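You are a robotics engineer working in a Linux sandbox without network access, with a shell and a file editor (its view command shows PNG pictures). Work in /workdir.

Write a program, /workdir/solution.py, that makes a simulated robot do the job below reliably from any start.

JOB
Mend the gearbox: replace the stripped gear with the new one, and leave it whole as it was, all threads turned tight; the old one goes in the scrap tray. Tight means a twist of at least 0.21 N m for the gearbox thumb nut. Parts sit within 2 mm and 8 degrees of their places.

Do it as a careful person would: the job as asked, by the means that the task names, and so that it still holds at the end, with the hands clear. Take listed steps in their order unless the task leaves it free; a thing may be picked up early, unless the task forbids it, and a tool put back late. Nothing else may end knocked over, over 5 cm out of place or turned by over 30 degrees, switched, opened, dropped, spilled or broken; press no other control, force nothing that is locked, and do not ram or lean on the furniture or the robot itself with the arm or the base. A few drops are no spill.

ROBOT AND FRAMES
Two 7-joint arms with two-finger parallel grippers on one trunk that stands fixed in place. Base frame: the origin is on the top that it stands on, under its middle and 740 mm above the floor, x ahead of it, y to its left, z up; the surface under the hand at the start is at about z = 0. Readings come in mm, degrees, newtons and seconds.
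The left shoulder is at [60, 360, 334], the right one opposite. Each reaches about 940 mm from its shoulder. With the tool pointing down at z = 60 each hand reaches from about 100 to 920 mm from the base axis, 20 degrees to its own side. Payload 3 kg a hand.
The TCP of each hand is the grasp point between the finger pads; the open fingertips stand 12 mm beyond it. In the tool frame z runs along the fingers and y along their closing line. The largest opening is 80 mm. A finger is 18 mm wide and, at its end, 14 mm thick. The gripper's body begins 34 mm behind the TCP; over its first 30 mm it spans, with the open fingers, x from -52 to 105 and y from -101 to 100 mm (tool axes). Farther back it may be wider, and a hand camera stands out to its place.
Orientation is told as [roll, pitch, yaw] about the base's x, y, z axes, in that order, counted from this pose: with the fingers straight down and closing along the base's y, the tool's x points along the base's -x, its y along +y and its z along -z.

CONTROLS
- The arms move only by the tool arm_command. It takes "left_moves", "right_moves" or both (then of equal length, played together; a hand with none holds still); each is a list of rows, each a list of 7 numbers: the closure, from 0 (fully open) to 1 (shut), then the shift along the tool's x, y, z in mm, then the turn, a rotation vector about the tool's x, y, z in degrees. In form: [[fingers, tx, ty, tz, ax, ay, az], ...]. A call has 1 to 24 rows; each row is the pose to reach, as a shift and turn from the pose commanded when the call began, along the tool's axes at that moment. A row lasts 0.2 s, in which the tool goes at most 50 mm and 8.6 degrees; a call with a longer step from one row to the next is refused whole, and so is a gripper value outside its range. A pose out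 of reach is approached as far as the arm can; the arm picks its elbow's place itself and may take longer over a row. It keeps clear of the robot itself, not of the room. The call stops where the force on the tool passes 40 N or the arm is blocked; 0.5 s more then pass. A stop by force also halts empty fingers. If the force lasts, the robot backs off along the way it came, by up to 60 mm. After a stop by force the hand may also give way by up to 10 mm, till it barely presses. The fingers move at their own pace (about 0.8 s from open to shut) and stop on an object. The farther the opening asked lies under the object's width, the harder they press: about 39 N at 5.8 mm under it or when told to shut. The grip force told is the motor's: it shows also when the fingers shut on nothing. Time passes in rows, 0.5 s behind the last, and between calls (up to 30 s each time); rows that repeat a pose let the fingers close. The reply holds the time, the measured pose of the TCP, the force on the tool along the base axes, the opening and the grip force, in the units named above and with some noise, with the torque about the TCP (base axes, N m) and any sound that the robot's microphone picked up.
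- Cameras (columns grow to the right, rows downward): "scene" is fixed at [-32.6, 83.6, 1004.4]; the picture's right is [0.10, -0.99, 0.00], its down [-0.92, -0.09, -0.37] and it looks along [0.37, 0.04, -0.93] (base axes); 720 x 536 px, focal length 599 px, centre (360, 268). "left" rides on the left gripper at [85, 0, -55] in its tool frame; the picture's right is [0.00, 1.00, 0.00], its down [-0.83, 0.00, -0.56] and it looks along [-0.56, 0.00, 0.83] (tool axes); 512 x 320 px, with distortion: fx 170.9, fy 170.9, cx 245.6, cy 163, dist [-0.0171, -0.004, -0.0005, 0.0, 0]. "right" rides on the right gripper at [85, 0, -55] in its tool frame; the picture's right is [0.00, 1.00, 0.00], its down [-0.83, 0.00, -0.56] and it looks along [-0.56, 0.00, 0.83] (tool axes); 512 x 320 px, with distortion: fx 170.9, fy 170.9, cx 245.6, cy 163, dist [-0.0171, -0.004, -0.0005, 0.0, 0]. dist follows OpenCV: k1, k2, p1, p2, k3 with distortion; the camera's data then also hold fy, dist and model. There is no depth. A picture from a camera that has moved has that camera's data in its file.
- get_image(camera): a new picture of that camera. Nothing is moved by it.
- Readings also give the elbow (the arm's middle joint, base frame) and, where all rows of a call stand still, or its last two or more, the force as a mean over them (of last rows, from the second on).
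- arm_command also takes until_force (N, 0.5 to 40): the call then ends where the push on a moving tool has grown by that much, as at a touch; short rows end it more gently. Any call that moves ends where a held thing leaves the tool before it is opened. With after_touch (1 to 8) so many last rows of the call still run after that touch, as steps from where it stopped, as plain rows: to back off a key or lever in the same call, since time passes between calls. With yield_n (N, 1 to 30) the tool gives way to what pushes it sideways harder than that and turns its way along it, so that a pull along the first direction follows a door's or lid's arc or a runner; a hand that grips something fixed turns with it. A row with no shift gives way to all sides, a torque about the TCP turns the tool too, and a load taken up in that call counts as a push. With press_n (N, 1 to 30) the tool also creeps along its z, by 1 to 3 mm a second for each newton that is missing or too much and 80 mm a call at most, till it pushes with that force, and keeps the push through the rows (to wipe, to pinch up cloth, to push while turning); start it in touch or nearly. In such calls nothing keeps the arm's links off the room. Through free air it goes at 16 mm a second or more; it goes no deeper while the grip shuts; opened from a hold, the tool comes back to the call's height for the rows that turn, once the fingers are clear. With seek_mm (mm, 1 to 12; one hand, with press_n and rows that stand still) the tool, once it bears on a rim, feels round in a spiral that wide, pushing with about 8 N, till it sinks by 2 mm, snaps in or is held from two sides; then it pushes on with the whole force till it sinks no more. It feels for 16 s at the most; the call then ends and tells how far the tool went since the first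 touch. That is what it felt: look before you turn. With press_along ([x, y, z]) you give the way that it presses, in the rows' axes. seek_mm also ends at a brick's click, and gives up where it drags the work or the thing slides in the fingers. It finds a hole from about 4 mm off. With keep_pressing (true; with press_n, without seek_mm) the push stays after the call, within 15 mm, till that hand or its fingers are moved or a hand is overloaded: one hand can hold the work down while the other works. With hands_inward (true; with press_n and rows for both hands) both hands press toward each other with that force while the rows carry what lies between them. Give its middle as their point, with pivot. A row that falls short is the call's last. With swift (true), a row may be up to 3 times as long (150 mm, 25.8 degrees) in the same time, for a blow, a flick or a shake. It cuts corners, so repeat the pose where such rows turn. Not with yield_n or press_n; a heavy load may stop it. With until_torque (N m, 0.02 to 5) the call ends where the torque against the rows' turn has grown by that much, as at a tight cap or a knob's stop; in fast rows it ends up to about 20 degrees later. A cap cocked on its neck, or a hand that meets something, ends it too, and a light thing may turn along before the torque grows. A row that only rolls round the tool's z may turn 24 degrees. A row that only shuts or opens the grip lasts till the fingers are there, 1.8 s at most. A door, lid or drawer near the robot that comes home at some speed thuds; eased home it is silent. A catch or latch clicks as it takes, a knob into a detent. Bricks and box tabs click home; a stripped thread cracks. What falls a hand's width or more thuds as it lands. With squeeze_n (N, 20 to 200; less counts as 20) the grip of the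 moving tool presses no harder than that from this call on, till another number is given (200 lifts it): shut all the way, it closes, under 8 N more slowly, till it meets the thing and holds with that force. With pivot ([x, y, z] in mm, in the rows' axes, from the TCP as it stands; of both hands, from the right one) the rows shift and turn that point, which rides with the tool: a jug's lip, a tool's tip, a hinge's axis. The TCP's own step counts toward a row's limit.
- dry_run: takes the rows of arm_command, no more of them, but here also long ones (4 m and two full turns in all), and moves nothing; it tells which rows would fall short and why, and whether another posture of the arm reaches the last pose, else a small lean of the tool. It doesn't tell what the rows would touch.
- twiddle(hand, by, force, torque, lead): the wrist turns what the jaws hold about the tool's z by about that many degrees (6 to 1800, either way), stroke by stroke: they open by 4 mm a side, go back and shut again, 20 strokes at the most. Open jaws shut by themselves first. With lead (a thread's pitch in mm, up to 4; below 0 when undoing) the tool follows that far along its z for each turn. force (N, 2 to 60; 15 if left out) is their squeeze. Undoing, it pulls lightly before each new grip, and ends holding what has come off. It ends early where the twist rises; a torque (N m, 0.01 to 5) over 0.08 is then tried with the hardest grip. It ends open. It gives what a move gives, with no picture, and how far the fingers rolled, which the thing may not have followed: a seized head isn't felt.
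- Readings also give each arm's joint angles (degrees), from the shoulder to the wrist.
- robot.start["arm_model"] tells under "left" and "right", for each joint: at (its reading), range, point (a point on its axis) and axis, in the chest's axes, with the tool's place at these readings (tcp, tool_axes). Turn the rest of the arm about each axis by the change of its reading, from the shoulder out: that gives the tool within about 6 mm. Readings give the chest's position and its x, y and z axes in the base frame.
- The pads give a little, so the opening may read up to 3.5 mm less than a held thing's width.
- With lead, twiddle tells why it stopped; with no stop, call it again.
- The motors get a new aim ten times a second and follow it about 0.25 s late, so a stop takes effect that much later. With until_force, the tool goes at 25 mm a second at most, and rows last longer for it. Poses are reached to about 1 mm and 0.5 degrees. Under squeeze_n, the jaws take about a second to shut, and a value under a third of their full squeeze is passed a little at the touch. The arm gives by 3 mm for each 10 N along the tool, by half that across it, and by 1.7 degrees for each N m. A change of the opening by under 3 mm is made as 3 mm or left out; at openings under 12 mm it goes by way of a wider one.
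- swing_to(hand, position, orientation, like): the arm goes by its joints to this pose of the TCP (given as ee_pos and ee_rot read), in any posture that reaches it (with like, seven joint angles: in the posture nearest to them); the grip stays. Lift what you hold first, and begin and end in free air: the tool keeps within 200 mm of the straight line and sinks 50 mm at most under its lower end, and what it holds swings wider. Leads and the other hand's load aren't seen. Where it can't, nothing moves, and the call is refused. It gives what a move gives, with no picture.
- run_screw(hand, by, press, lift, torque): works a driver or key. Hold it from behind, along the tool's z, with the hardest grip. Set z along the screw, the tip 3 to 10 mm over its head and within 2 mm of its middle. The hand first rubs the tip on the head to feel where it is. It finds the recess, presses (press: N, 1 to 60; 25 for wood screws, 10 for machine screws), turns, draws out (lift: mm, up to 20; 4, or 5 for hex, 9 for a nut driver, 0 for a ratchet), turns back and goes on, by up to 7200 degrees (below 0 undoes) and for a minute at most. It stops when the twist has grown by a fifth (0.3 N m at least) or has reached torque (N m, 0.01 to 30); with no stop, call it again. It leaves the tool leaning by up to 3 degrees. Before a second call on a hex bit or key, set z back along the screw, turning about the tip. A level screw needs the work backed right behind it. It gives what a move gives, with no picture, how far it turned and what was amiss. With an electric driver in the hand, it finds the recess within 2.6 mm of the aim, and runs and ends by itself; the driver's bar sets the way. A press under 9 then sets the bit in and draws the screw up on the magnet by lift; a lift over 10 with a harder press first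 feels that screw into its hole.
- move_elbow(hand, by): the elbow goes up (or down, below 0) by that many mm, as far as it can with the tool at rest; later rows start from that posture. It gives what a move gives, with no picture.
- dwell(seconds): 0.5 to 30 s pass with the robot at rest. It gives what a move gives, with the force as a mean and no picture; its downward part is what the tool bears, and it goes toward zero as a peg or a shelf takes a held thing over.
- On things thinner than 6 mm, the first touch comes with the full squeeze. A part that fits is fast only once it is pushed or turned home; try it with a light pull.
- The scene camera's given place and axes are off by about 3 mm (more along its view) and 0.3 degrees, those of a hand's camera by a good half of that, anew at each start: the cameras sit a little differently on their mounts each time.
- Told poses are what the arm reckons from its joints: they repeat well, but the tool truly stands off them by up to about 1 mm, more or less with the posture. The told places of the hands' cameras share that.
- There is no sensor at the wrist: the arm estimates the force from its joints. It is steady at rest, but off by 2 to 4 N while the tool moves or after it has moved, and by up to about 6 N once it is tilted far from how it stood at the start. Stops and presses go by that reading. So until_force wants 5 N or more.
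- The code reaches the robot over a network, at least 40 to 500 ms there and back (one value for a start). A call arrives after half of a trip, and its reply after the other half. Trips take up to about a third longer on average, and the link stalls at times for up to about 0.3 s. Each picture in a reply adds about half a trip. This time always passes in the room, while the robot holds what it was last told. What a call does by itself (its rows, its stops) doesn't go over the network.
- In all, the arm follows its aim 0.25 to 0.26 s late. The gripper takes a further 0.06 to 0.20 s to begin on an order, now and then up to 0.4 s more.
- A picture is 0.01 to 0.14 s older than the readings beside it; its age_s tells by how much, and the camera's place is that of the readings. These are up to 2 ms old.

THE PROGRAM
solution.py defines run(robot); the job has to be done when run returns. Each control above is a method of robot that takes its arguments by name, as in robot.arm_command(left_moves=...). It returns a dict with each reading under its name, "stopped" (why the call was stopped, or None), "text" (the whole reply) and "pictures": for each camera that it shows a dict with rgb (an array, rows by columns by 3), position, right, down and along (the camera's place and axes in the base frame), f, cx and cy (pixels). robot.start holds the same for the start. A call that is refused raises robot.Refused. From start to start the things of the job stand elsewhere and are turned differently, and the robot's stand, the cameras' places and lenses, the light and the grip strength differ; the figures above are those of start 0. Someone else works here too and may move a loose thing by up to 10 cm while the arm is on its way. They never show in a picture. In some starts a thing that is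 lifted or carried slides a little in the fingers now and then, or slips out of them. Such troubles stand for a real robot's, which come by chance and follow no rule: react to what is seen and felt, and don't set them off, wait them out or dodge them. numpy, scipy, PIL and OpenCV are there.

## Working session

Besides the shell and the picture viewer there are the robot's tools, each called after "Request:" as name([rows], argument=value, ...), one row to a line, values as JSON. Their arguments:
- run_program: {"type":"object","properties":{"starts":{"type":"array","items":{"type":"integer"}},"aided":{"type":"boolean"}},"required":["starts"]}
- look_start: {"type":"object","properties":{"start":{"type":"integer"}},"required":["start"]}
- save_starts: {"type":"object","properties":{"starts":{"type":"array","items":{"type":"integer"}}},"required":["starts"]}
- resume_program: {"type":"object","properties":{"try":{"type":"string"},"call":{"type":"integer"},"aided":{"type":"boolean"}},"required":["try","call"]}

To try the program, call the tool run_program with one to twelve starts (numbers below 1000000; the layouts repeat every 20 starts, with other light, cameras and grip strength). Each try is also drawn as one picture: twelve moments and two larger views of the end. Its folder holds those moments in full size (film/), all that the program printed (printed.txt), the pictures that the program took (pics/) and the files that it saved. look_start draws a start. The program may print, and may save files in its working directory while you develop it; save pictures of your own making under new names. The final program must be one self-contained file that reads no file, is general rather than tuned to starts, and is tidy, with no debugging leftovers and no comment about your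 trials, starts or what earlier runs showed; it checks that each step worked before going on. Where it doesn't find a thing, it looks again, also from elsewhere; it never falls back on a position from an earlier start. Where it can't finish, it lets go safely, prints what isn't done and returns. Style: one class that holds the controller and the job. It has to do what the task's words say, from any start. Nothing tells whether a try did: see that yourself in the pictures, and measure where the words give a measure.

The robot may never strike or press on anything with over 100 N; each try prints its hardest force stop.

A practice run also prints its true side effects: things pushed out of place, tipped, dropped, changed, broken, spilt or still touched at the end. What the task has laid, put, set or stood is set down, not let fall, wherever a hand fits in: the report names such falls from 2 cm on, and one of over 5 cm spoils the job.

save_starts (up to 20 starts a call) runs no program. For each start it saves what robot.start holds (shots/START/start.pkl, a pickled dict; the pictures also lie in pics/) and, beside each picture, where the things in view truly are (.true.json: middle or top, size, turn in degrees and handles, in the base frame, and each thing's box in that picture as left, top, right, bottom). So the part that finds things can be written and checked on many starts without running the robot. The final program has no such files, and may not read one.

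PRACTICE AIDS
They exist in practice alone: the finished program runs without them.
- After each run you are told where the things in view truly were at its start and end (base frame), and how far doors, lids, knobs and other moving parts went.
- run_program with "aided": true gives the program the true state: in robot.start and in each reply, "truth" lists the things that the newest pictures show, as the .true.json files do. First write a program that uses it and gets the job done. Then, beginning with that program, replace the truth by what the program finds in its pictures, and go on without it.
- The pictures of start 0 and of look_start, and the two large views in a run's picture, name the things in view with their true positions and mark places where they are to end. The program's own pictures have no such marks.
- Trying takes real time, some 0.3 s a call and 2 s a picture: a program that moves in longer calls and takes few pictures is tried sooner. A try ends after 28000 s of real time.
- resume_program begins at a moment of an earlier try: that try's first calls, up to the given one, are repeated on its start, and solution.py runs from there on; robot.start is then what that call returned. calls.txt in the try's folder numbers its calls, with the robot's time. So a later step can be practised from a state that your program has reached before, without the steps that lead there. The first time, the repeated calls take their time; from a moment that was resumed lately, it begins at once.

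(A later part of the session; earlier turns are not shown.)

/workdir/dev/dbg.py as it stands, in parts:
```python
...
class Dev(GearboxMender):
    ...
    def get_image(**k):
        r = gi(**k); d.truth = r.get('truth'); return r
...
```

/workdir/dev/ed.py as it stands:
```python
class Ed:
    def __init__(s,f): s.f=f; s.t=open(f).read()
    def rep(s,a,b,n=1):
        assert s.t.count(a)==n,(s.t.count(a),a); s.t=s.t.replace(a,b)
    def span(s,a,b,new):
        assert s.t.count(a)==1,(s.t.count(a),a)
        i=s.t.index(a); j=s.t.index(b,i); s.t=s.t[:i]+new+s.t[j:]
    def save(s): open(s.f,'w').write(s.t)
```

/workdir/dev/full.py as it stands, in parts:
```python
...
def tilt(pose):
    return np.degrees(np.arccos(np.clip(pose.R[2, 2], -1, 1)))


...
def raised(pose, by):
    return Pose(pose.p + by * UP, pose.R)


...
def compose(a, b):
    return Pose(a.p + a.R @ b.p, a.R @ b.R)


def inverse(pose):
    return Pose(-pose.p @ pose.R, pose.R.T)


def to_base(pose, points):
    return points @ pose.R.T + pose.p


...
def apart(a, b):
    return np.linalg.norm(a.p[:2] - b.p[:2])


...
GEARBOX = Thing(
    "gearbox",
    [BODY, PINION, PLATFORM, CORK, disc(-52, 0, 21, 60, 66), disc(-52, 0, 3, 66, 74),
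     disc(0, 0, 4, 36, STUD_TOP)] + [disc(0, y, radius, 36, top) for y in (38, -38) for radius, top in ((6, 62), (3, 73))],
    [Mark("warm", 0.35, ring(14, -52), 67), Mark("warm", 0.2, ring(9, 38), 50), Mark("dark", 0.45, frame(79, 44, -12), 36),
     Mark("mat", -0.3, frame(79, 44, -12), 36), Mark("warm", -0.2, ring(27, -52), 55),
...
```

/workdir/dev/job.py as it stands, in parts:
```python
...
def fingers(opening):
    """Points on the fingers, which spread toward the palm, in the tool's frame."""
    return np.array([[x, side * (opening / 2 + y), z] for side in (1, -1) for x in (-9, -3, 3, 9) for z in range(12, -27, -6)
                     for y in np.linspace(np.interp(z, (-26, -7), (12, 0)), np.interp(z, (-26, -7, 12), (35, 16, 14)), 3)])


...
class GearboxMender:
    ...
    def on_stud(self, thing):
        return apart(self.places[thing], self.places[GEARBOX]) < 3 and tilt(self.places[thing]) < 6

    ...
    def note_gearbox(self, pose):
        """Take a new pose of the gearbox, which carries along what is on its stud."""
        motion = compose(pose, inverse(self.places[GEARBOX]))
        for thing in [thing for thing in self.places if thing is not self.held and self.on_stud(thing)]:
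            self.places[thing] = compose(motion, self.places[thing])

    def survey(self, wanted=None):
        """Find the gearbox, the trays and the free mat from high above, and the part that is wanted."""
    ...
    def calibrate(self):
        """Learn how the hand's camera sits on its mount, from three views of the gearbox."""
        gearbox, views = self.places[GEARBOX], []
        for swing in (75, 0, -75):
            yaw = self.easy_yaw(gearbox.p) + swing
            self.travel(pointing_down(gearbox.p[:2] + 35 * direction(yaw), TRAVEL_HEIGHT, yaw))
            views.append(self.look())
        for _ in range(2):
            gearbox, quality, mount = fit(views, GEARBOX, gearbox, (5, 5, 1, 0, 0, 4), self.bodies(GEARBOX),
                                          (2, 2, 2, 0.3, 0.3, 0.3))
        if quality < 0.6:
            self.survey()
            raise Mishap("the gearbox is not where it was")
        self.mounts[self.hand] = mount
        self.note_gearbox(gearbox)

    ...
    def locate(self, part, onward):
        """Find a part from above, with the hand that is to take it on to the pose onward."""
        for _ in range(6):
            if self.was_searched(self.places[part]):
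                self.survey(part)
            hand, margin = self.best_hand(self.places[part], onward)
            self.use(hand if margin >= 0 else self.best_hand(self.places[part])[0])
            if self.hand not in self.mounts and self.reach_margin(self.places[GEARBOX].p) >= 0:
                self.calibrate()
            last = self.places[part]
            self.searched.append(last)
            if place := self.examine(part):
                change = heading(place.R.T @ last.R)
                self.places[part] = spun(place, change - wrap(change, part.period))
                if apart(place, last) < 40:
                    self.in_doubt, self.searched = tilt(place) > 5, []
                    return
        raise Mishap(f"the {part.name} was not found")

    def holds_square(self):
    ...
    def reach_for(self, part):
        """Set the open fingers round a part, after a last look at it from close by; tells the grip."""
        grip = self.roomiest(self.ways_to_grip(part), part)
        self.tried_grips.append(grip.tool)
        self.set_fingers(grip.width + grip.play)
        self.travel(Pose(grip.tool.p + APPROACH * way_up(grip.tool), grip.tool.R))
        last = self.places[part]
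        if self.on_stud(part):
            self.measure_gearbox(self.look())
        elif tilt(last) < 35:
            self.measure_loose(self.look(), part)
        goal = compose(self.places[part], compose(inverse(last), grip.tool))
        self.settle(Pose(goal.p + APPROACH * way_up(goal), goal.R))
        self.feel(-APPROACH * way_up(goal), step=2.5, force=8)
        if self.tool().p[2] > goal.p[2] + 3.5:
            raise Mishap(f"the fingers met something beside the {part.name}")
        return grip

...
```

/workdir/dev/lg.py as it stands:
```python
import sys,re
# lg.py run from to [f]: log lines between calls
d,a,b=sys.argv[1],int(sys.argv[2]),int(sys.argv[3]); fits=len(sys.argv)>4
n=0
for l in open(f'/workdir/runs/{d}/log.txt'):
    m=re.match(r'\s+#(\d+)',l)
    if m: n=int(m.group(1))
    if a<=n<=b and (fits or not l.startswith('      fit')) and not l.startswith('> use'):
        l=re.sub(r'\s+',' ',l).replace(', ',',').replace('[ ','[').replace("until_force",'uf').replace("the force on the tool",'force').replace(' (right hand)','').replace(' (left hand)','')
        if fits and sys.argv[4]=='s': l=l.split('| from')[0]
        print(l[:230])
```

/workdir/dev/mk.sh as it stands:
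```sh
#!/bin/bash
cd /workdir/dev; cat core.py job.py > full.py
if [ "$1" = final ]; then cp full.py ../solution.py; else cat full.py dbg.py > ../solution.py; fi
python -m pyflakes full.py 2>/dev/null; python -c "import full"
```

```bash
cd /workdir/dev; cat > e31.py <<'EOF'
from ed import Ed
e=Ed('job.py')
e.rep('''        motion = compose(pose, inverse(self.places[GEARBOX]))
        for thing in [thing for thing in self.places if thing is not self.held and self.on_stud(thing)]:
            self.places[thing] = compose(motion, self.places[thing])
''','''        motion = compose(pose, inverse(self.places[GEARBOX]))
        for thing in [thing for thing in self.places if thing is not self.held and self.on_stud(thing)]:
            self.places[thing] = compose(motion, self.places[thing])
        self.places[GEARBOX] = pose
''')
e.rep("(5, 5, 1, 0, 0, 4)","(5, 5, 0, 0, 0, 4)")
e.rep('''                if apart(place, last) < 40:
                    self.in_doubt, self.searched = tilt(place) > 5, []
                    return
''','''                if apart(place, last) < 40:
                    self.in_doubt, self.searched = tilt(place) > 5, []
                    return
                self.searched = [other for other in self.searched if apart(place, other) >= 40]
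''')
e.rep('''        goal = compose(self.places[part], compose(inverse(last), grip.tool))
''','''        goal = compose(self.places[part], compose(inverse(last), grip.tool))
        goal = raised(goal, max(1 - to_base(goal, fingers(grip.width))[:, 2].min(), 0))
''')
e.save()
EOF
python e31.py; ./mk.sh; cd ..; python dev/lg.py 025_start57 176 250 | grep -v "^>" | cut -c1-150 | sed -n '1,90p'
```

```text
 #176 t368 r n11 [314. 27.3 120.7] [0.1,0.3,152.3] F [-1.9,0.1,-0.9] Tz 0.04 w 27.0 Ey -281 lat -52 
 #177 t370 r n3 {'uf': 14} [314.3 28.2 110.3] [-0.1,-0.1,152.3] F [-0.9,0.0,1.2] Tz 0.04 w 27.0 Ey -278 lat -60 
 #178 look right w 27.0 tcp [314.3,28.2,110.3] 
 #179 t375 r n22 [350.4 -50.8 330.1] [-0.2,20.2,0.3] F [-1.6,-0.5,-1.0] Tz -0.07 w 27.0 Ey -317 lat 40 
 #180 look right w 27.0 tcp [350.4,-50.8,330.1] 
!! MISHAP the gearbox is not where it was 
 = [230. 180. 14.2] turn 20 lean [0. 0.] play 8 w 27 bonus 10 strain 1 of 240 
 #181 t381 r n15 [231.4 182.2 120.2] [-0.4,-0.1,104.7] F [-1.0,-1.4,1.7] Tz -0.03 w 27.0 Ey -208 lat -102 
 #182 t382 r move_elbow [231.8 181.7 120.5] [-0.1,-0.1,104.6] F [-0.3,0.5,-1.8] Tz -0.04 w 27.0 Ey -190 lat -49 right hand out of reach,approached as 
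 #183 t387 r n19 {'uf': 10} [231.7 181.7 28.3] [-0.1,-0.1,104.6] F [0.7,-0.3,0.3] Tz 0.05 w 27.0 Ey -146 lat -59 
 #184 t390 r n14 {'uf': 7} [231.6 181.8 16.2] [-0.1,-0.1,104.5] F [0.3,-1.9,1.7] Tz 0.02 w 27.0 Ey -140 lat -59 stopped in row 11: force changed by as
 #185 t391 r n1 [231.6 181.8 16.1] [-0.1,-0.1,104.5] F [0.4,-1.7,1.3] Tz 0.02 w 36.0 Ey -140 lat -59 
 #186 t393 r n7 [234. 206.9 119.4] [0.1,0.2,84.3] F [-0.7,-0.8,1.1] Tz -0.01 w 36.0 Ey -174 lat -46 
 #187 look right w 36.0 tcp [234.0,206.9,119.4] 
 #188 t396 r n9 [209.6 193. 120.5] [0.0,0.1,155.1] F [-0.3,-2.2,1.1] Tz 0.01 w 36.0 Ey -191 lat -77 
 #189 look right w 36.0 tcp [209.6,193.0,120.5] 
 #190 t400 r n18 [255.6 187.5 120.2] [0.3,-0.1,13.9] F [-0.7,0.5,1.8] Tz -0.22 w 36.0 Ey -177 lat -20 
 #191 look right w 36.0 tcp [255.6,187.5,120.2] 
 = [231.9 183.7 0.2] yaw -162.7 tilt 5.3 mid [231.9 183. 7.2] TRUE [] 
 = [231.9 182.3 14.6] turn 38 lean [-4.6 -2.7] play 14 w 28 bonus 0 strain 2 of 2160 
 #192 t413 r n1 [255.6 187.4 120.1] [0.3,-0.1,14.1] F [0.0,0.3,1.8] Tz -0.24 w 42.0 Ey -177 lat -20 
 #193 t417 r n14 [231.1 181.6 120.6] [-2.6,-4.4,122.4] F [-0.2,0.0,0.7] Tz 0.0 w 42.0 Ey -200 lat -62 
 #194 t421 r n17 {'uf': 14} [230.3 182.3 38.4] [-2.8,-4.7,122.4] F [-0.4,1.0,2.7] Tz 0.05 w 42.0 Ey -158 lat -72 
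 #195 look right w 42.0 tcp [230.3,182.3,38.4] 
 #196 t422 r n1 [232.4 182. 41.9] [0.1,0.0,122.1] F [1.0,0.8,0.8] Tz -0.17 w 42.0 Ey -156 lat -69 
 #197 t423 r n1 [232. 182.8 41.4] [0.0,0.0,122.2] F [1.6,0.5,1.0] Tz -0.09 w 42.0 Ey -156 lat -69 
 #198 t426 r n11 {'uf': 8} [231.9 182.6 16.1] [0.0,0.0,122.2] F [-1.9,-0.8,3.3] Tz 0.08 w 42.0 Ey -144 lat -70 
 #199 t428 r n1 [231.9 182.5 16. ] [0.0,0.0,122.2] F [-1.8,-0.9,3.4] Tz 0.04 w 26.4 Ey -144 lat -70 
 #200 t430 r n6 {'uf': 12} [231.7 182.4 31.4] [0.0,0.0,122.2] F [-0.6,1.0,-1.0] Tz -0.19 w 26.4 Ey -151 lat -69 
 grasp [-0.1 0. 14.3] [0. 0. 0.] 
 = [313.9 26.6 84.3] turn 83 lean [0. -0.] play 8 w 28 bonus 0 strain 21 of 24 
 #201 t432 r n10 [314.7 27.3 119.6] [-0.4,-0.2,152.1] F [-1.2,2.5,1.5] Tz -0.08 w 26.4 Ey -273 lat -38 
 #202 t434 r n2 {'uf': 14} [313.9 26.5 110.6] [0.3,0.1,152.1] F [0.0,-0.4,2.2] Tz 0.01 w 26.4 Ey -269 lat -43 
 #203 look right w 26.4 tcp [313.9,26.5,110.6] 
 grasp [-0.1 0. 14.3] [0. 0. 0.] 
 #204 t435 r n1 [311.6 26.4 102.5] [0.3,0.1,152.6] F [-0.6,-0.6,2.7] Tz -0.04 w 26.4 Ey -266 lat -47 
 #205 t436 r n1 [312. 26.1 102.2] [-0.4,-0.1,152.6] F [-0.2,-0.4,2.1] Tz -0.03 w 26.4 Ey -267 lat -47 
 #206 t438 r n10 {'uf': 7} [314. 27. 93.9] [-0.3,0.0,152.6] F [2.5,4.1,-0.7] Tz 0.09 w 26.4 Ey -263 lat -51 stopped in row 8: force changed by as much
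 #207 t441 r n10 {'press_n': 4} [313.8 27.2 93.4] [0.4,-0.2,-21.2] F [3.6,2.5,5.3] Tz -0.12 w 26.4 Ey -237 lat -5 
 #208 t443 r n1 [313.8 27.2 93.3] [0.3,-0.2,-21.1] F [-1.0,0.9,1.3] Tz -0.17 w 35.4 Ey -237 lat -5 
 #209 look right w 35.4 tcp [313.8,27.2,93.3] 
 #210 t446 r n10 [312.1 26.5 90.2] [-0.3,0.1,158.6] F [0.9,-0.3,2.4] Tz -0.14 w 35.4 Ey -265 lat -59 
 #211 t450 r n9 {'press_n': 4} [315.3 26.5 90.2] [0.3,-0.3,-21.6] F [6.9,1.7,3.7] Tz -0.07 w 26.7 Ey -235 lat -6 
 #212 t453 r n10 [312.3 26.3 89.3] [-0.2,0.2,158.8] F [-0.3,0.2,0.7] Tz -0.04 w 35.7 Ey -267 lat -63 
 #213 t456 r n9 {'press_n': 4} [315. 26.6 90. ] [0.4,-0.2,-21.3] F [4.5,-0.4,2.8] Tz -0.11 w 26.7 Ey -236 lat -9 
 #214 t460 r n10 [312.2 26.2 88.4] [-0.3,0.2,158.8] F [-0.6,-1.0,0.7] Tz -0.16 w 35.7 Ey -268 lat -66 
 #215 t462 r n9 [314.5 27.2 87.9] [0.2,-0.2,-21.5] F [3.2,2.8,0.7] Tz -0.16 w 26.7 Ey -235 lat -10 
 #216 t466 r n10 [312. 26.1 91.3] [-0.1,0.1,158.9] F [-0.2,-0.3,0.3] Tz -0.05 w 35.7 Ey -271 lat -68 
 #217 t468 r n9 [313.8 27.4 90.7] [0.3,-0.1,-21.0] F [3.4,5.3,1.3] Tz -0.03 w 26.7 Ey -238 lat -12 
 #218 t472 r n10 [312.2 26.3 90.2] [-0.1,0.1,158.8] F [0.2,-1.2,2.1] Tz -0.02 w 35.7 Ey -271 lat -69 
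 #219 t474 r n9 [313.5 27.5 90. ] [0.3,0.1,-21.2] F [4.0,5.8,0.7] Tz -0.06 w 26.7 Ey -238 lat -13 
 #220 t478 r n10 [312.2 26.3 90.4] [-0.1,0.2,158.9] F [-0.9,0.3,2.9] Tz -0.04 w 35.7 Ey -272 lat -70 
 #221 t480 r n9 [313.4 27.3 90. ] [0.4,-0.1,-21.4] F [3.2,4.5,1.5] Tz 0.06 w 26.7 Ey -238 lat -12 
 #222 t484 r n10 [312.1 25.8 89.1] [-0.3,0.2,159.1] F [0.3,0.2,1.3] Tz -0.03 w 35.7 Ey -272 lat -71 
 #223 t487 r n9 [313.4 27.4 88.5] [0.2,-0.3,-21.2] F [-1.0,2.8,1.0] Tz -0.16 w 26.7 Ey -237 lat -12 
 #224 t490 r n10 [312.3 25.9 87.9] [-0.1,0.1,159.1] F [0.5,-0.2,-1.3] Tz -0.1 w 35.7 Ey -272 lat -72 
 #225 t492 r n9 [312.9 27.5 87.9] [0.2,0.0,-21.1] F [0.4,2.9,-0.3] Tz -0.05 w 26.7 Ey -237 lat -13 
 #226 t496 r n10 [312. 26.1 87.8] [-0.3,-0.1,159.0] F [-1.2,-0.9,2.0] Tz -0.05 w 35.7 Ey -273 lat -74 
 #227 t499 r n9 [313.5 27.5 87.5] [0.2,-0.2,-21.1] F [0.6,4.9,0.3] Tz -0.11 w 26.7 Ey -237 lat -13 
 #228 t502 r n10 [312.7 26.7 87. ] [0.0,0.1,158.7] F [0.1,1.4,0.8] Tz -0.05 w 35.7 Ey -272 lat -74 
 #229 t505 r n9 [313.1 27.5 86.7] [0.2,-0.2,-21.2] F [-0.3,2.9,0.3] Tz -0.01 w 26.7 Ey -236 lat -13 
 #230 t509 r n10 [312.1 26.1 87.3] [-0.1,0.2,159.0] F [0.5,-1.7,0.5] Tz -0.07 w 35.7 Ey -272 lat -74 
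 #231 t512 r n9 [313.5 27.3 86.6] [0.4,-0.1,-21.0] F [2.0,7.3,1.2] Tz 0.05 w 26.7 Ey -236 lat -13 
 #232 t514 r n6 [312.4 26.5 84.9] [-0.2,-0.2,68.8] F [-0.9,0.1,2.1] Tz -0.04 w 35.7 Ey -251 lat -40 
 #233 look right w 35.7 tcp [312.4,26.5,84.9] 
 #234 t516 r n6 [312.2 26.1 87.2] [-0.3,0.2,158.8] F [-0.2,0.1,0.8] Tz 0.0 w 35.7 Ey -273 lat -75 
 #235 t519 r n9 [312.7 27.3 87.8] [0.5,-0.2,-21.2] F [1.2,4.1,2.3] Tz -0.2 w 27.6 Ey -237 lat -13 
 #236 t523 r n10 [312.6 26.8 86.7] [-0.2,0.3,158.8] F [0.1,-0.8,0.3] Tz 0.05 w 36.3 Ey -272 lat -75 
 #237 t526 r n9 [312.6 26.9 86.9] [0.1,-0.1,-21.1] F [0.5,-1.0,1.0] Tz -0.19 w 27.3 Ey -237 lat -14 
 #238 t529 r n10 [312.2 26.1 86.5] [-0.2,0.3,159.1] F [-0.5,-0.5,-1.4] Tz 0.08 w 36.3 Ey -272 lat -74 
 #239 t532 r n9 [312.6 25.9 86.5] [0.0,-0.1,-21.1] F [2.3,-2.4,1.6] Tz -0.08 w 27.3 Ey -237 lat -13 
 #240 t535 r n10 [312.3 25.6 85.5] [-0.2,0.3,158.8] F [-0.5,-3.0,2.2] Tz -0.13 w 36.0 Ey -272 lat -75 
 #241 t538 r n9 [312.4 25.4 85. ] [0.1,0.1,-21.2] F [3.4,-1.1,2.0] Tz 0.12 w 27.0 Ey -236 lat -13 
 #242 t540 r n6 [311.8 26.2 85.2] [0.1,0.0,68.9] F [-1.1,-0.6,2.9] Tz -0.1 w 36.0 Ey -251 lat -40 
 #243 look right w 36.0 tcp [311.8,26.2,85.2] 
 = False 
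 #244 t542 r n4 [312.3 26.1 96.7] [0.0,0.0,68.6] F [-1.2,-0.1,-0.7] Tz -0.07 w 36.0 Ey -257 lat -37 
 #245 t543 r n3 [324.5 47.7 120.3] [0.1,0.1,68.6] F [-1.5,-2.6,0.5] Tz 0.01 w 36.0 Ey -258 lat -34 
 #246 look right w 36.0 tcp [324.5,47.7,120.3] 
 = [315.3 24.8 70.7] yaw 57.8 tilt 0.0 mid [315.3 24.8 77.7] TRUE [] 
 = [315.3 24.8 85.2] turn 79 lean [-0. -0.] play 8 w 28 bonus 0 strain 17 of 24 
 #247 t545 r n1 [324.4 47.7 120.6] [0.0,0.0,68.6] F [-0.9,-2.4,0.2] Tz 0.0 w 36.0 Ey -258 lat -34 
 #248 t547 r n10 [315. 25.7 120. ] [-0.2,0.1,147.9] F [-0.5,1.6,1.9] Tz -0.16 w 36.0 Ey -277 lat -43 
 #249 t548 r n2 {'uf': 14} [314.8 24.4 109.9] [-0.2,0.1,147.7] F [1.6,-0.8,1.3] Tz -0.01 w 36.0 Ey -274 lat -48 
 #250 look right w 36.0 tcp [314.8,24.4,109.9] 
```

Request:
run_program(starts=[66,77,62,63,60,65,70,72,74,75,78,79])

```text
start 66: the program ran to its end; ended at 535 s after 238 calls; force stops 0; side effects: none; picture: runs/026_start66/film.png
truly, at the start (base frame, mm): gearbox body middle [255.0, -50.0, 42.0], turned -90.0 degrees; camera platform middle [255.0, -90.0, 57.0], turned -90.0 degrees; new gear middle [250.0, -265.0, 15.0], turned -90.0 degrees; bridge bar middle [255.0, -38.0, 66.0], turned -90.0 degrees; gearbox thumb nut middle [255.0, -38.0, 77.0], turned -90.0 degrees; stripped gear middle [257.0, -38.0, 51.0], turned -90.0 degrees; pan scrap top [318.0, 212.0, 4.0], turned -77.0 degrees; gearbox leaflet middle [545.0, 66.0, 133.0], turned -87.0 degrees; spares tray middle [285.0, -290.0, 6.0], turned -90.0 degrees; scrap tray middle [318.0, 212.0, 15.0], turned -77.0 degrees
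truly, at the end (base frame, mm): gearbox body middle [255.0, -49.0, 42.0], turned -90.0 degrees; camera platform middle [255.0, -90.0, 57.0], turned -90.0 degrees; new gear middle [255.0, -38.0, 51.0], turned -1.0 degrees; bridge bar middle [255.0, -37.0, 66.0], turned -90.0 degrees; gearbox thumb nut middle [255.0, -37.0, 77.0], turned 169.0 degrees; stripped gear middle [319.0, 210.0, 15.0], turned -113.0 degrees; pan scrap top [318.0, 212.0, 4.0], turned -77.0 degrees
The gearbox is mended.
t 534.7 calls 238 emax 358.1 twists [0.04, 0.09, -0.01, 0.28, 0.4, 0.37, 0.48, 0.52]

start 77: the program ran to its end; ended at 424 s after 213 calls; force stops 0; side effects: none; picture: runs/026_start77/film.png
truly, at the start (base frame, mm): gearbox body middle [309.0, 16.0, 42.0], turned -118.0 degrees; camera platform middle [290.0, -19.0, 57.0], turned -118.0 degrees; new gear middle [320.0, -243.0, 15.0], turned -90.0 degrees; bridge bar middle [314.0, 27.0, 66.0], turned -118.0 degrees; gearbox thumb nut middle [314.0, 27.0, 77.0], turned -118.0 degrees; stripped gear middle [316.0, 26.0, 51.0], turned -118.0 degrees; pan scrap top [371.0, 270.0, 4.0], turned -80.0 degrees; gearbox leaflet middle [615.0, 3.0, 133.0], turned -90.0 degrees; spares tray middle [355.0, -268.0, 6.0], turned -90.0 degrees; scrap tray middle [371.0, 270.0, 15.0], turned -80.0 degrees
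truly, at the end (base frame, mm): gearbox body middle [309.0, 16.0, 42.0], turned -118.0 degrees; camera platform middle [290.0, -19.0, 57.0], turned -117.0 degrees; new gear middle [314.0, 27.0, 51.0], turned -104.0 degrees; bridge bar middle [314.0, 27.0, 66.0], turned -118.0 degrees; gearbox thumb nut middle [314.0, 27.0, 77.0], turned 104.0 degrees; stripped gear middle [375.0, 266.0, 15.0], turned -135.0 degrees; pan scrap top [371.0, 270.0, 4.0], turned -80.0 degrees
The gearbox is mended.
t 424.2 calls 213 emax 358.0 twists [-0.08, -0.07, 0.06, 0.12, 0.31, 0.41, 0.43, 0.5]

start 62: the program ran to its end; ended at 658 s after 281 calls; force stops 0; side effects: none; picture: runs/026_start62/film.png
truly, at the start (base frame, mm): gearbox body middle [305.0, -100.0, 42.0], turned -90.0 degrees; camera platform middle [305.0, -140.0, 57.0], turned -90.0 degrees; new gear middle [300.0, -315.0, 15.0], turned -90.0 degrees; bridge bar middle [305.0, -88.0, 66.0], turned -90.0 degrees; gearbox thumb nut middle [305.0, -88.0, 77.0], turned -90.0 degrees; stripped gear middle [307.0, -88.0, 51.0], turned -90.0 degrees; pan scrap top [333.0, 135.0, 4.0], turned -91.0 degrees; gearbox leaflet middle [552.0, 20.0, 133.0], turned -81.0 degrees; spares tray middle [335.0, -340.0, 6.0], turned -90.0 degrees; scrap tray middle [333.0, 135.0, 15.0], turned -91.0 degrees
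truly, at the end (base frame, mm): gearbox body middle [305.0, -100.0, 42.0], turned -90.0 degrees; camera platform middle [305.0, -140.0, 57.0], turned -89.0 degrees; new gear middle [304.0, -88.0, 51.0], turned 15.0 degrees; bridge bar middle [304.0, -88.0, 66.0], turned -89.0 degrees; gearbox thumb nut middle [305.0, -88.0, 77.0], turned 10.0 degrees; stripped gear middle [332.0, 129.0, 15.0], turned 158.0 degrees; pan scrap top [333.0, 135.0, 4.0], turned -91.0 degrees
Trying again: the new gear is no longer where it was.
Trying again: the bridge bar has slipped out of the fingers.
The gearbox is mended.
t 658.0 calls 281 emax 357.9 twists [-0.1, -0.14, -0.15, 0.16, 0.25, 0.18, 0.37, 0.34]

start 63: the program ran to its end; ended at 418 s after 216 calls; force stops 0; side effects: none; picture: runs/026_start63/film.png
truly, at the start (base frame, mm): gearbox body middle [200.0, 1.0, 42.0], turned -105.0 degrees; camera platform middle [189.0, -37.0, 57.0], turned -105.0 degrees; new gear middle [250.0, -265.0, 15.0], turned -90.0 degrees; bridge bar middle [203.0, 13.0, 66.0], turned -105.0 degrees; gearbox thumb nut middle [203.0, 13.0, 77.0], turned -105.0 degrees; stripped gear middle [204.0, 12.0, 51.0], turned -105.0 degrees; pan scrap top [286.0, 199.0, 4.0], turned -96.0 degrees; gearbox leaflet middle [538.0, 5.0, 133.0], turned -95.0 degrees; spares tray middle [285.0, -290.0, 6.0], turned -90.0 degrees; scrap tray middle [286.0, 199.0, 15.0], turned -96.0 degrees
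truly, at the end (base frame, mm): gearbox body middle [199.0, 1.0, 42.0], turned -105.0 degrees; camera platform middle [189.0, -37.0, 57.0], turned -105.0 degrees; new gear middle [202.0, 13.0, 51.0], turned -76.0 degrees; bridge bar middle [202.0, 13.0, 66.0], turned -105.0 degrees; gearbox thumb nut middle [203.0, 13.0, 77.0], turned -48.0 degrees; stripped gear middle [287.0, 194.0, 15.0], turned -135.0 degrees; pan scrap top [286.0, 199.0, 4.0], turned -96.0 degrees
The gearbox is mended.
t 417.5 calls 216 emax 361.0 twists [0.27, 0.41, 0.22, 0.5, 0.47, 0.6, 0.64, 0.65]

start 60: the program ran to its end; ended at 511 s after 243 calls; force stops 0; side effects: none; picture: runs/026_start60/film.png
truly, at the start (base frame, mm): gearbox body middle [255.0, 50.0, 42.0], turned -90.0 degrees; camera platform middle [255.0, 10.0, 57.0], turned -90.0 degrees; new gear middle [250.0, -165.0, 15.0], turned -90.0 degrees; bridge bar middle [255.0, 62.0, 66.0], turned -90.0 degrees; gearbox thumb nut middle [255.0, 62.0, 77.0], turned -90.0 degrees; stripped gear middle [257.0, 62.0, 51.0], turned -90.0 degrees; pan scrap top [299.0, 325.0, 4.0], turned -88.0 degrees; gearbox leaflet middle [566.0, 43.0, 133.0], turned -90.0 degrees; scrap tray middle [299.0, 325.0, 15.0], turned -88.0 degrees
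truly, at the end (base frame, mm): gearbox body middle [255.0, 50.0, 42.0], turned -90.0 degrees; camera platform middle [255.0, 10.0, 57.0], turned -89.0 degrees; new gear middle [255.0, 62.0, 51.0], turned -60.0 degrees; bridge bar middle [255.0, 62.0, 66.0], turned -90.0 degrees; gearbox thumb nut middle [255.0, 62.0, 77.0], turned 167.0 degrees; stripped gear middle [301.0, 324.0, 15.0], turned -67.0 degrees; pan scrap top [299.0, 325.0, 4.0], turned -88.0 degrees
The gearbox is mended.
t 510.4 calls 243 emax 360.0 twists [0.01, 0.08, 0.12, 0.23, 0.26, 0.32, 0.47, 0.62]

start 65: the program ran to its end; ended at 441 s after 241 calls; force stops 0; side effects: none; picture: runs/026_start65/film.png
truly, at the start (base frame, mm): gearbox body middle [305.0, 0.0, 42.0], turned -90.0 degrees; camera platform middle [305.0, -40.0, 57.0], turned -90.0 degrees; new gear middle [300.0, -215.0, 15.0], turned -90.0 degrees; bridge bar middle [305.0, 12.0, 66.0], turned -90.0 degrees; gearbox thumb nut middle [305.0, 12.0, 77.0], turned -90.0 degrees; stripped gear middle [307.0, 12.0, 51.0], turned -90.0 degrees; pan scrap top [365.0, 228.0, 4.0], turned -90.0 degrees; gearbox leaflet middle [575.0, 66.0, 133.0], turned -82.0 degrees; spares tray middle [335.0, -240.0, 6.0], turned -90.0 degrees; scrap tray middle [365.0, 228.0, 15.0], turned -90.0 degrees
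truly, at the end (base frame, mm): gearbox body middle [305.0, 0.0, 42.0], turned -90.0 degrees; camera platform middle [305.0, -40.0, 57.0], turned -89.0 degrees; new gear middle [305.0, 12.0, 51.0], turned -76.0 degrees; bridge bar middle [305.0, 12.0, 66.0], turned -90.0 degrees; gearbox thumb nut middle [305.0, 12.0, 77.0], turned 172.0 degrees; stripped gear middle [366.0, 222.0, 15.0], turned 164.0 degrees; pan scrap top [365.0, 228.0, 4.0], turned -90.0 degrees
The gearbox is mended.
t 441.0 calls 241 emax 358.1 twists [0.13, 0.16, 0.13, 0.08, 0.47, 0.6, 0.66, 0.52]

start 70: the program ran to its end; ended at 490 s after 261 calls; force stops 0; side effects: none; picture: runs/026_start70/film.png
truly, at the start (base frame, mm): gearbox body middle [305.0, 0.0, 42.0], turned -90.0 degrees; camera platform middle [305.0, -40.0, 57.0], turned -90.0 degrees; new gear middle [300.0, -215.0, 15.0], turned -90.0 degrees; bridge bar middle [305.0, 12.0, 66.0], turned -90.0 degrees; gearbox thumb nut middle [305.0, 12.0, 77.0], turned -90.0 degrees; stripped gear middle [307.0, 12.0, 51.0], turned -90.0 degrees; pan scrap top [387.0, 247.0, 4.0], turned -110.0 degrees; scrap tray middle [387.0, 247.0, 15.0], turned -110.0 degrees; gearbox leaflet middle [585.0, -81.0, 133.0], turned -96.0 degrees; spares tray middle [335.0, -240.0, 6.0], turned -90.0 degrees
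truly, at the end (base frame, mm): gearbox body middle [304.0, 1.0, 42.0], turned -89.0 degrees; camera platform middle [305.0, -40.0, 57.0], turned -89.0 degrees; new gear middle [304.0, 12.0, 51.0], turned -75.0 degrees; bridge bar middle [304.0, 13.0, 66.0], turned -89.0 degrees; gearbox thumb nut middle [304.0, 13.0, 77.0], turned -25.0 degrees; stripped gear middle [386.0, 244.0, 15.0], turned 163.0 degrees; pan scrap top [387.0, 247.0, 4.0], turned -110.0 degrees
Trying again: the bridge bar is no longer where it was.
The gearbox is mended.
t 489.5 calls 261 emax 358.0 twists [0.36, 0.3, 0.43, 0.26, 0.49, 0.42, 0.47, 0.34]

start 72: the program ran to its end; ended at 640 s after 319 calls; force stops 0; side effects: none; picture: runs/026_start72/film.png
truly, at the start (base frame, mm): gearbox body middle [305.0, -50.0, 42.0], turned -90.0 degrees; camera platform middle [305.0, -90.0, 57.0], turned -90.0 degrees; new gear middle [300.0, -265.0, 15.0], turned -90.0 degrees; bridge bar middle [305.0, -38.0, 66.0], turned -90.0 degrees; gearbox thumb nut middle [305.0, -38.0, 77.0], turned -90.0 degrees; stripped gear middle [307.0, -38.0, 51.0], turned -90.0 degrees; pan scrap top [339.0, 213.0, 4.0], turned -81.0 degrees; gearbox leaflet middle [603.0, -165.0, 133.0], turned -97.0 degrees; scrap tray middle [339.0, 213.0, 15.0], turned -81.0 degrees; spares tray middle [335.0, -290.0, 6.0], turned -90.0 degrees
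truly, at the end (base frame, mm): gearbox body middle [305.0, -49.0, 42.0], turned -90.0 degrees; camera platform middle [305.0, -89.0, 57.0], turned -89.0 degrees; new gear middle [305.0, -37.0, 51.0], turned -76.0 degrees; bridge bar middle [305.0, -37.0, 66.0], turned -90.0 degrees; gearbox thumb nut middle [305.0, -37.0, 77.0], turned 171.0 degrees; stripped gear middle [338.0, 212.0, 15.0], turned -70.0 degrees; pan scrap top [339.0, 213.0, 4.0], turned -81.0 degrees
Trying again: the bridge bar is no longer where it was.
Trying again: the thumb nut has slipped out of the fingers.
The gearbox is mended.
t 640.1 calls 319 emax 359.1 twists [0.21, 0.17, 0.12, 0.19, 0.43, 0.5, 0.5, 0.54]

start 74: the program ran to its end; ended at 495 s after 254 calls; force stops 0; side effects: none; picture: runs/026_start74/film.png
truly, at the start (base frame, mm): gearbox body middle [305.0, 0.0, 42.0], turned -90.0 degrees; camera platform middle [305.0, -40.0, 57.0], turned -90.0 degrees; new gear middle [300.0, -215.0, 15.0], turned -90.0 degrees; bridge bar middle [305.0, 12.0, 66.0], turned -90.0 degrees; gearbox thumb nut middle [305.0, 12.0, 77.0], turned -90.0 degrees; stripped gear middle [307.0, 12.0, 51.0], turned -90.0 degrees; pan scrap top [375.0, 244.0, 4.0], turned -125.0 degrees; gearbox leaflet middle [610.0, -20.0, 133.0], turned -88.0 degrees; spares tray middle [335.0, -240.0, 6.0], turned -90.0 degrees; scrap tray middle [375.0, 244.0, 15.0], turned -125.0 degrees
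truly, at the end (base frame, mm): gearbox body middle [304.0, 0.0, 42.0], turned -89.0 degrees; camera platform middle [305.0, -40.0, 57.0], turned -90.0 degrees; new gear middle [304.0, 12.0, 51.0], turned 1.0 degrees; bridge bar middle [304.0, 12.0, 66.0], turned -89.0 degrees; gearbox thumb nut middle [304.0, 12.0, 77.0], turned 170.0 degrees; stripped gear middle [379.0, 242.0, 15.0], turned -74.0 degrees; pan scrap top [375.0, 244.0, 4.0], turned -125.0 degrees
Trying again: the new gear is no longer where it was.
The gearbox is mended.
t 495.3 calls 254 emax 359.0 twists [0.1, 0.0, 0.12, 0.0, 0.33, 0.48, 0.4, 0.57]

start 75: the program ran to its end; ended at 451 s after 254 calls; force stops 0; side effects: none; picture: runs/026_start75/film.png
truly, at the start (base frame, mm): gearbox body middle [309.0, 1.0, 42.0], turned -89.0 degrees; camera platform middle [310.0, -39.0, 57.0], turned -89.0 degrees; new gear middle [307.0, -214.0, 15.0], turned -89.0 degrees; bridge bar middle [309.0, 13.0, 66.0], turned -89.0 degrees; gearbox thumb nut middle [309.0, 13.0, 77.0], turned -89.0 degrees; stripped gear middle [311.0, 13.0, 51.0], turned -89.0 degrees; pan scrap top [414.0, 235.0, 4.0], turned -56.0 degrees; spares tray middle [342.0, -238.0, 6.0], turned -89.0 degrees; gearbox leaflet middle [620.0, 3.0, 133.0], turned -91.0 degrees; scrap tray middle [414.0, 235.0, 15.0], turned -56.0 degrees
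truly, at the end (base frame, mm): gearbox body middle [308.0, 1.0, 42.0], turned -89.0 degrees; camera platform middle [309.0, -39.0, 57.0], turned -90.0 degrees; new gear middle [308.0, 14.0, 51.0], turned -74.0 degrees; bridge bar middle [308.0, 13.0, 66.0], turned -89.0 degrees; gearbox thumb nut middle [308.0, 13.0, 77.0], turned 177.0 degrees; stripped gear middle [412.0, 234.0, 15.0], turned -150.0 degrees; pan scrap top [414.0, 235.0, 4.0], turned -56.0 degrees
The gearbox is mended.
t 450.9 calls 254 emax 357.9 twists [0.25, 0.07, 0.06, -0.22, 0.39, 0.31, 0.32, 0.27]

start 78: the program ran to its end; ended at 438 s after 267 calls; force stops 0; side effects: none; picture: runs/026_start78/film.png
truly, at the start (base frame, mm): gearbox body middle [233.0, 29.0, 42.0], turned -113.0 degrees; camera platform middle [218.0, -8.0, 57.0], turned -113.0 degrees; new gear middle [300.0, -215.0, 15.0], turned -90.0 degrees; bridge bar middle [238.0, 40.0, 66.0], turned -113.0 degrees; gearbox thumb nut middle [238.0, 40.0, 77.0], turned -113.0 degrees; stripped gear middle [239.0, 39.0, 51.0], turned -113.0 degrees; pan scrap top [348.0, 245.0, 4.0], turned -112.0 degrees; gearbox leaflet middle [606.0, 11.0, 133.0], turned -93.0 degrees; scrap tray middle [348.0, 245.0, 15.0], turned -112.0 degrees; spares tray middle [335.0, -240.0, 6.0], turned -90.0 degrees
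truly, at the end (base frame, mm): gearbox body middle [233.0, 30.0, 42.0], turned -113.0 degrees; camera platform middle [217.0, -7.0, 57.0], turned -112.0 degrees; new gear middle [238.0, 41.0, 51.0], turned -100.0 degrees; bridge bar middle [238.0, 41.0, 66.0], turned -113.0 degrees; gearbox thumb nut middle [238.0, 41.0, 77.0], turned -84.0 degrees; stripped gear middle [348.0, 242.0, 15.0], turned -136.0 degrees; pan scrap top [348.0, 245.0, 4.0], turned -112.0 degrees
The gearbox is mended.
t 438.2 calls 267 emax 358.9 twists [0.08, 0.07, 0.01, 0.0, 0.07, 0.56, 0.7, 0.51]

start 79: the program ran to its end; ended at 511 s after 257 calls; force stops 0; side effects: none; picture: runs/026_start79/film.png
truly, at the start (base frame, mm): gearbox body middle [310.0, 56.0, 42.0], turned -89.0 degrees; camera platform middle [310.0, 16.0, 57.0], turned -89.0 degrees; new gear middle [308.0, -159.0, 15.0], turned -89.0 degrees; bridge bar middle [309.0, 68.0, 66.0], turned -89.0 degrees; gearbox thumb nut middle [309.0, 68.0, 77.0], turned -89.0 degrees; stripped gear middle [311.0, 68.0, 51.0], turned -89.0 degrees; pan scrap top [407.0, 304.0, 4.0], turned -84.0 degrees; scrap tray middle [407.0, 304.0, 15.0], turned -84.0 degrees; gearbox leaflet middle [619.0, 35.0, 133.0], turned -92.0 degrees; spares tray middle [343.0, -183.0, 6.0], turned -89.0 degrees
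truly, at the end (base frame, mm): gearbox body middle [309.0, 57.0, 42.0], turned -89.0 degrees; camera platform middle [310.0, 16.0, 57.0], turned -89.0 degrees; new gear middle [309.0, 69.0, 51.0], turned -75.0 degrees; bridge bar middle [309.0, 68.0, 66.0], turned -89.0 degrees; gearbox thumb nut middle [309.0, 69.0, 77.0], turned 168.0 degrees; stripped gear middle [406.0, 298.0, 15.0], turned -150.0 degrees; pan scrap top [407.0, 304.0, 4.0], turned -84.0 degrees
Trying again: the new gear is no longer where it was.
The gearbox is mended.
t 511.2 calls 257 emax 356.9 twists [0.02, 0.02, 0.24, 0.24, 0.33, 0.3, 0.34, 0.41]
```

```bash
cd /workdir; for s in 75 62; do python dev/lg.py 026_start$s 235 290 | grep -v "^>" | cut -c1-130 | tail -24; done; for s in 66 77 62 63 60 65 70 72 74 75 78 79; do grep -n "fit gearbox" runs/026_start$s/log.txt | awk '{printf "%s ", $6}'; echo; done
```

```text
 #235 t433 r n1 [307.5 13.3 87.9] [0.1,0.0,149.1] F [-0.4,-0.4,0.1] Tz -0.12 w 36.1 Ey -278 lat -71 
 #236 t434 r n1 [307.8 13.4 87.8] [0.1,0.0,146.0] F [-0.6,-0.3,-0.1] Tz -0.09 w 36.1 Ey -277 lat -70 
 #237 t435 r n1 [308. 13.4 87.8] [0.1,0.0,142.8] F [-0.1,-0.9,-0.2] Tz -0.15 w 36.1 Ey -277 lat -69 
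 #238 t435 r n1 [307.6 13.7 87.7] [0.1,0.0,140.1] F [-0.8,-0.4,-0.8] Tz -0.06 w 36.1 Ey -276 lat -68 
 #239 t436 r n1 [308.5 13.2 87.6] [0.1,0.0,140.1] F [1.1,0.1,-0.5] Tz -0.06 w 26.6 Ey -276 lat -68 
 #240 t437 r n1 [308.5 13.2 87.6] [0.1,-0.1,130.8] F [-0.9,-1.5,1.8] Tz 0.27 w 26.6 Ey -274 lat -64 
 #241 t438 r n1 [308.2 13.5 87.6] [0.0,-0.1,127.9] F [-0.6,1.6,0.3] Tz 0.12 w 26.8 Ey -273 lat -63 
 #242 t439 r n1 [308.4 13.3 87.6] [0.0,-0.1,124.8] F [-1.0,-1.4,2.1] Tz 0.25 w 27.0 Ey -272 lat -61 
 #243 t439 r n1 [308.3 13.4 87.6] [0.0,-0.2,121.6] F [-0.5,0.8,0.2] Tz 0.07 w 27.1 Ey -271 lat -60 
 #244 t440 r n1 [308.1 13.9 87.6] [0.0,-0.2,118.3] F [0.2,0.9,0.0] Tz 0.06 w 27.1 Ey -271 lat -59 
 #245 t441 r n1 [308.2 13.7 87.6] [0.0,-0.2,108.0] F [0.5,0.9,-0.6] Tz -0.22 w 26.6 Ey -268 lat -55 
 #246 t442 r n1 [308.2 13.8 87.5] [0.0,-0.2,98.9] F [1.4,-0.4,0.2] Tz 0.39 w 26.7 Ey -266 lat -52 
 #247 t442 r n1 [308.2 13.9 87.5] [0.0,-0.2,96.0] F [-0.3,-0.2,0.9] Tz 0.31 w 26.7 Ey -266 lat -51 
 #248 t443 r n1 [308.3 14. 87.4] [0.0,-0.2,92.7] F [2.4,1.2,-0.7] Tz 0.32 w 27.0 Ey -265 lat -50 
 #249 t444 r n1 [308.2 13.8 87.4] [0.0,0.5,89.7] F [-1.2,-0.5,0.7] Tz 0.27 w 27.1 Ey -264 lat -49 
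 #250 t445 r n1 [308.2 13.8 87.4] [0.0,0.0,89.0] F [-0.9,-0.5,0.0] Tz -0.16 w 36.1 Ey -264 lat -49 
 #251 t447 r n5 [317.3 36.8 120.3] [0.1,0.0,68.4] F [-0.7,0.3,0.8] Tz -0.11 w 36.1 Ey -267 lat -38 
 #252 look right w 36.1 tcp [317.3,36.8,120.3] 
 = [307.9 13.5 70.5] yaw 91.1 tilt 0.0 mid [307.9 13.5 77.5] TRUE [] 
 = True 
 #253 t448 r n2 [349.1 -0.6 169.7] [-0.2,-0.2,63.1] F [-0.3,0.7,-0.4] Tz -0.18 w 36.1 Ey -293 lat -4 
 #254 t451 r swing_to [540.6 -329.1 569.5] [0.1,0.0,0.0] F [-0.7,-0.8,-1.2] Tz -0.2 w 36.1 Ey -356 lat 3 
 #260 t626 r n1 [304.5 -87.8 83.6] [0.0,-0.2,-18.0] F [0.3,1.1,-0.3] Tz -0.11 w 27.4 Ey -290 lat -12 
 #261 t627 r n1 [304.5 -87.8 83.6] [0.0,-0.2,-28.0] F [0.9,0.9,-1.9] Tz -0.09 w 27.4 Ey -289 lat -11 
 #262 t628 r n1 [304.6 -87.8 83.6] [-0.1,-0.2,-37.7] F [-0.9,0.9,0.5] Tz -0.08 w 27.4 Ey -289 lat -11 
 #263 t631 r n1 [304.6 -87.8 84.5] [-0.1,-0.1,-38.3] F [-0.4,-1.1,1.9] Tz -0.13 w 36.3 Ey -289 lat -10 
 #264 t634 r n11 [304.6 -87.9 84. ] [-0.1,-0.1,150.5] F [-2.0,0.5,0.3] Tz -0.11 w 36.3 Ey -300 lat -26 
 #265 t635 r n1 [304.5 -87.8 84. ] [-0.1,-0.1,147.3] F [-0.5,0.9,0.2] Tz -0.09 w 36.3 Ey -299 lat -25 
 #266 t636 r n1 [304.7 -88. 83.9] [-0.1,-0.1,144.1] F [-0.5,0.7,0.8] Tz -0.03 w 36.3 Ey -299 lat -25 
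 #267 t638 r n1 [304.7 -88. 83.8] [-0.1,-0.1,141.3] F [-0.8,0.3,0.5] Tz -0.09 w 36.3 Ey -299 lat -25 
 #268 t639 r n1 [304.7 -88.1 84.4] [-0.1,-0.1,138.3] F [-0.6,0.8,2.1] Tz -0.1 w 36.3 Ey -299 lat -24 
 #269 t640 r n1 [304.6 -88. 84.3] [-0.1,-0.1,135.5] F [0.0,1.1,0.2] Tz -0.14 w 36.3 Ey -298 lat -23 
 #270 t641 r n1 [304.6 -88. 84.2] [-0.1,-0.1,132.3] F [0.4,0.1,-0.1] Tz -0.15 w 36.3 Ey -298 lat -23 
 #271 t642 r n1 [304.7 -87.9 84.2] [0.0,-0.1,132.4] F [0.4,0.8,0.3] Tz -0.22 w 26.6 Ey -298 lat -23 
 #272 t644 r n1 [304.7 -88. 84.4] [0.0,-0.1,122.5] F [-0.9,-0.6,3.5] Tz 0.16 w 26.6 Ey -297 lat -21 
 #273 t645 r n1 [304.6 -87.9 84.4] [0.0,-0.1,120.1] F [-1.3,1.0,-0.1] Tz 0.25 w 26.6 Ey -297 lat -21 
 #274 t646 r n1 [304.6 -87.8 84.4] [0.0,-0.1,116.9] F [-1.3,-0.8,1.8] Tz 0.18 w 26.6 Ey -297 lat -21 
 #275 t647 r n1 [304.6 -87.8 84.4] [0.0,-0.1,114.1] F [-1.4,-0.3,1.1] Tz 0.37 w 26.6 Ey -297 lat -21 
 #276 t648 r n1 [304.6 -87.7 84.5] [0.0,-0.2,111.0] F [-1.0,0.6,1.3] Tz 0.34 w 26.6 Ey -296 lat -20 
 #277 t650 r n1 [304.5 -87.7 84.4] [0.0,-0.2,110.3] F [-0.7,1.2,0.0] Tz -0.1 w 36.6 Ey -296 lat -20 
 #278 t652 r n9 [317.2 -65.6 120.5] [-0.3,0.1,60.1] F [-2.3,-0.5,1.4] Tz -0.07 w 36.6 Ey -298 lat 3 
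 #279 look right w 36.6 tcp [317.2,-65.6,120.5] 
 = [304.1 -87.9 70.9] yaw 90.3 tilt 0.0 mid [304.1 -87.9 77.9] TRUE [] 
 = True 
 #280 t655 r n4 [349.8 -0.1 169.4] [0.0,0.2,63.2] F [-2.0,0.8,1.1] Tz -0.07 w 36.6 Ey -295 lat -8 
 #281 t658 r swing_to [540.3 -330.2 569.8] [-0.1,0.0,0.1] F [-1.4,-0.5,1.2] Tz -0.02 w 36.6 Ey -356 lat 3 
0.65 0.96 0.96 0.95 0.93 0.84 0.96 0.97 0.95 0.78 0.93 0.93 0.93 0.93 0.95 0.96 0.97 0.97 0.81 0.96 0.98 0.96 
0.64 0.94 0.94 0.97 0.89 0.84 0.98 0.90 1.00 0.87 0.97 0.97 0.95 0.91 0.87 0.95 0.80 0.78 0.77 0.93 0.80 0.95 
0.74 0.89 0.89 0.92 0.90 0.75 0.92 0.77 0.84 0.78 0.96 0.96 0.95 0.89 0.91 0.89 0.88 0.79 0.68 0.92 0.88 0.88 
0.73 0.98 0.98 0.99 0.93 0.91 0.99 0.90 0.99 0.94 0.93 0.93 0.88 0.92 0.84 0.91 0.86 0.88 0.94 0.98 0.92 0.99 
0.64 0.96 0.96 1.00 0.96 0.86 1.00 0.97 0.99 0.88 0.96 0.96 0.94 0.68 0.87 0.97 0.89 0.76 0.73 0.97 0.92 0.99 
0.60 0.94 0.94 0.95 0.95 0.82 0.95 0.92 0.94 0.83 0.96 0.96 0.91 0.98 0.95 0.95 0.91 0.80 0.83 0.95 0.93 0.94 
0.61 0.92 0.92 0.97 0.92 0.82 0.95 0.80 0.93 0.80 0.95 0.95 0.93 0.95 0.85 0.92 0.85 0.79 0.76 0.92 0.86 0.93 
0.53 0.88 0.88 0.94 0.85 0.77 0.89 0.79 0.88 0.79 0.86 0.86 0.90 0.90 0.83 0.92 0.85 0.82 0.67 0.89 0.80 0.91 
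0.62 0.91 0.91 0.95 0.95 0.82 0.94 0.89 0.94 0.84 0.97 0.97 0.95 0.97 0.90 0.91 0.87 0.85 0.74 0.93 0.90 0.95 
0.57 0.88 0.88 0.92 0.87 0.74 0.88 0.79 0.91 0.83 0.94 0.94 0.95 0.97 0.86 0.89 0.79 0.74 0.70 0.92 0.83 0.89 
0.73 0.95 0.96 1.00 0.91 0.80 1.00 0.87 0.98 0.84 0.92 0.92 0.92 0.92 0.85 0.87 0.87 0.87 0.82 0.89 0.83 0.91 
0.67 0.93 0.93 0.97 0.94 0.81 0.96 0.91 0.95 0.87 0.95 0.95 0.97 0.97 0.98 0.93 0.88 0.81 0.80 0.94 0.86 0.95 
```

```bash
cd /workdir; cat > solution.py <<'EOF'
def run(robot):
    def show(tag):
        r = robot.get_image(camera="right")
        print(tag, [(t["name"], t.get("turn", t.get("yaw")), t["centre"]) for t in r["truth"] if "nut" in t["name"] or "body" in t["name"]])
        return r
    r = show("start"); print([t for t in r["truth"] if "nut" in t["name"]])
    for torque in (0.21, 0.27, 0.33, 0.45):
        r = robot.twiddle(hand="right", by=60, torque=torque, lead=1.25)
        print(torque, r["stopped"], [l for l in r["text"].split("\n") if not l.startswith(("left_", "right_", "chest", "t:"))])
        show(torque)
EOF
grep -n "" runs/026_start75/calls.txt | tail -7; grep -n "" runs/026_start62/calls.txt | tail -7
```

```text
248:248 443.2 s arm_command
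249:249 444.0 s arm_command
250:250 445.0 s arm_command
251:251 446.7 s arm_command
252:252 446.8 s get_image
253:253 447.9 s arm_command
254:254 450.9 s swing_to
275:275 647.1 s arm_command
276:276 648.2 s arm_command
277:277 649.6 s arm_command
278:278 652.5 s arm_command
279:279 653.0 s get_image
280:280 655.1 s arm_command
281:281 658.0 s swing_to
```

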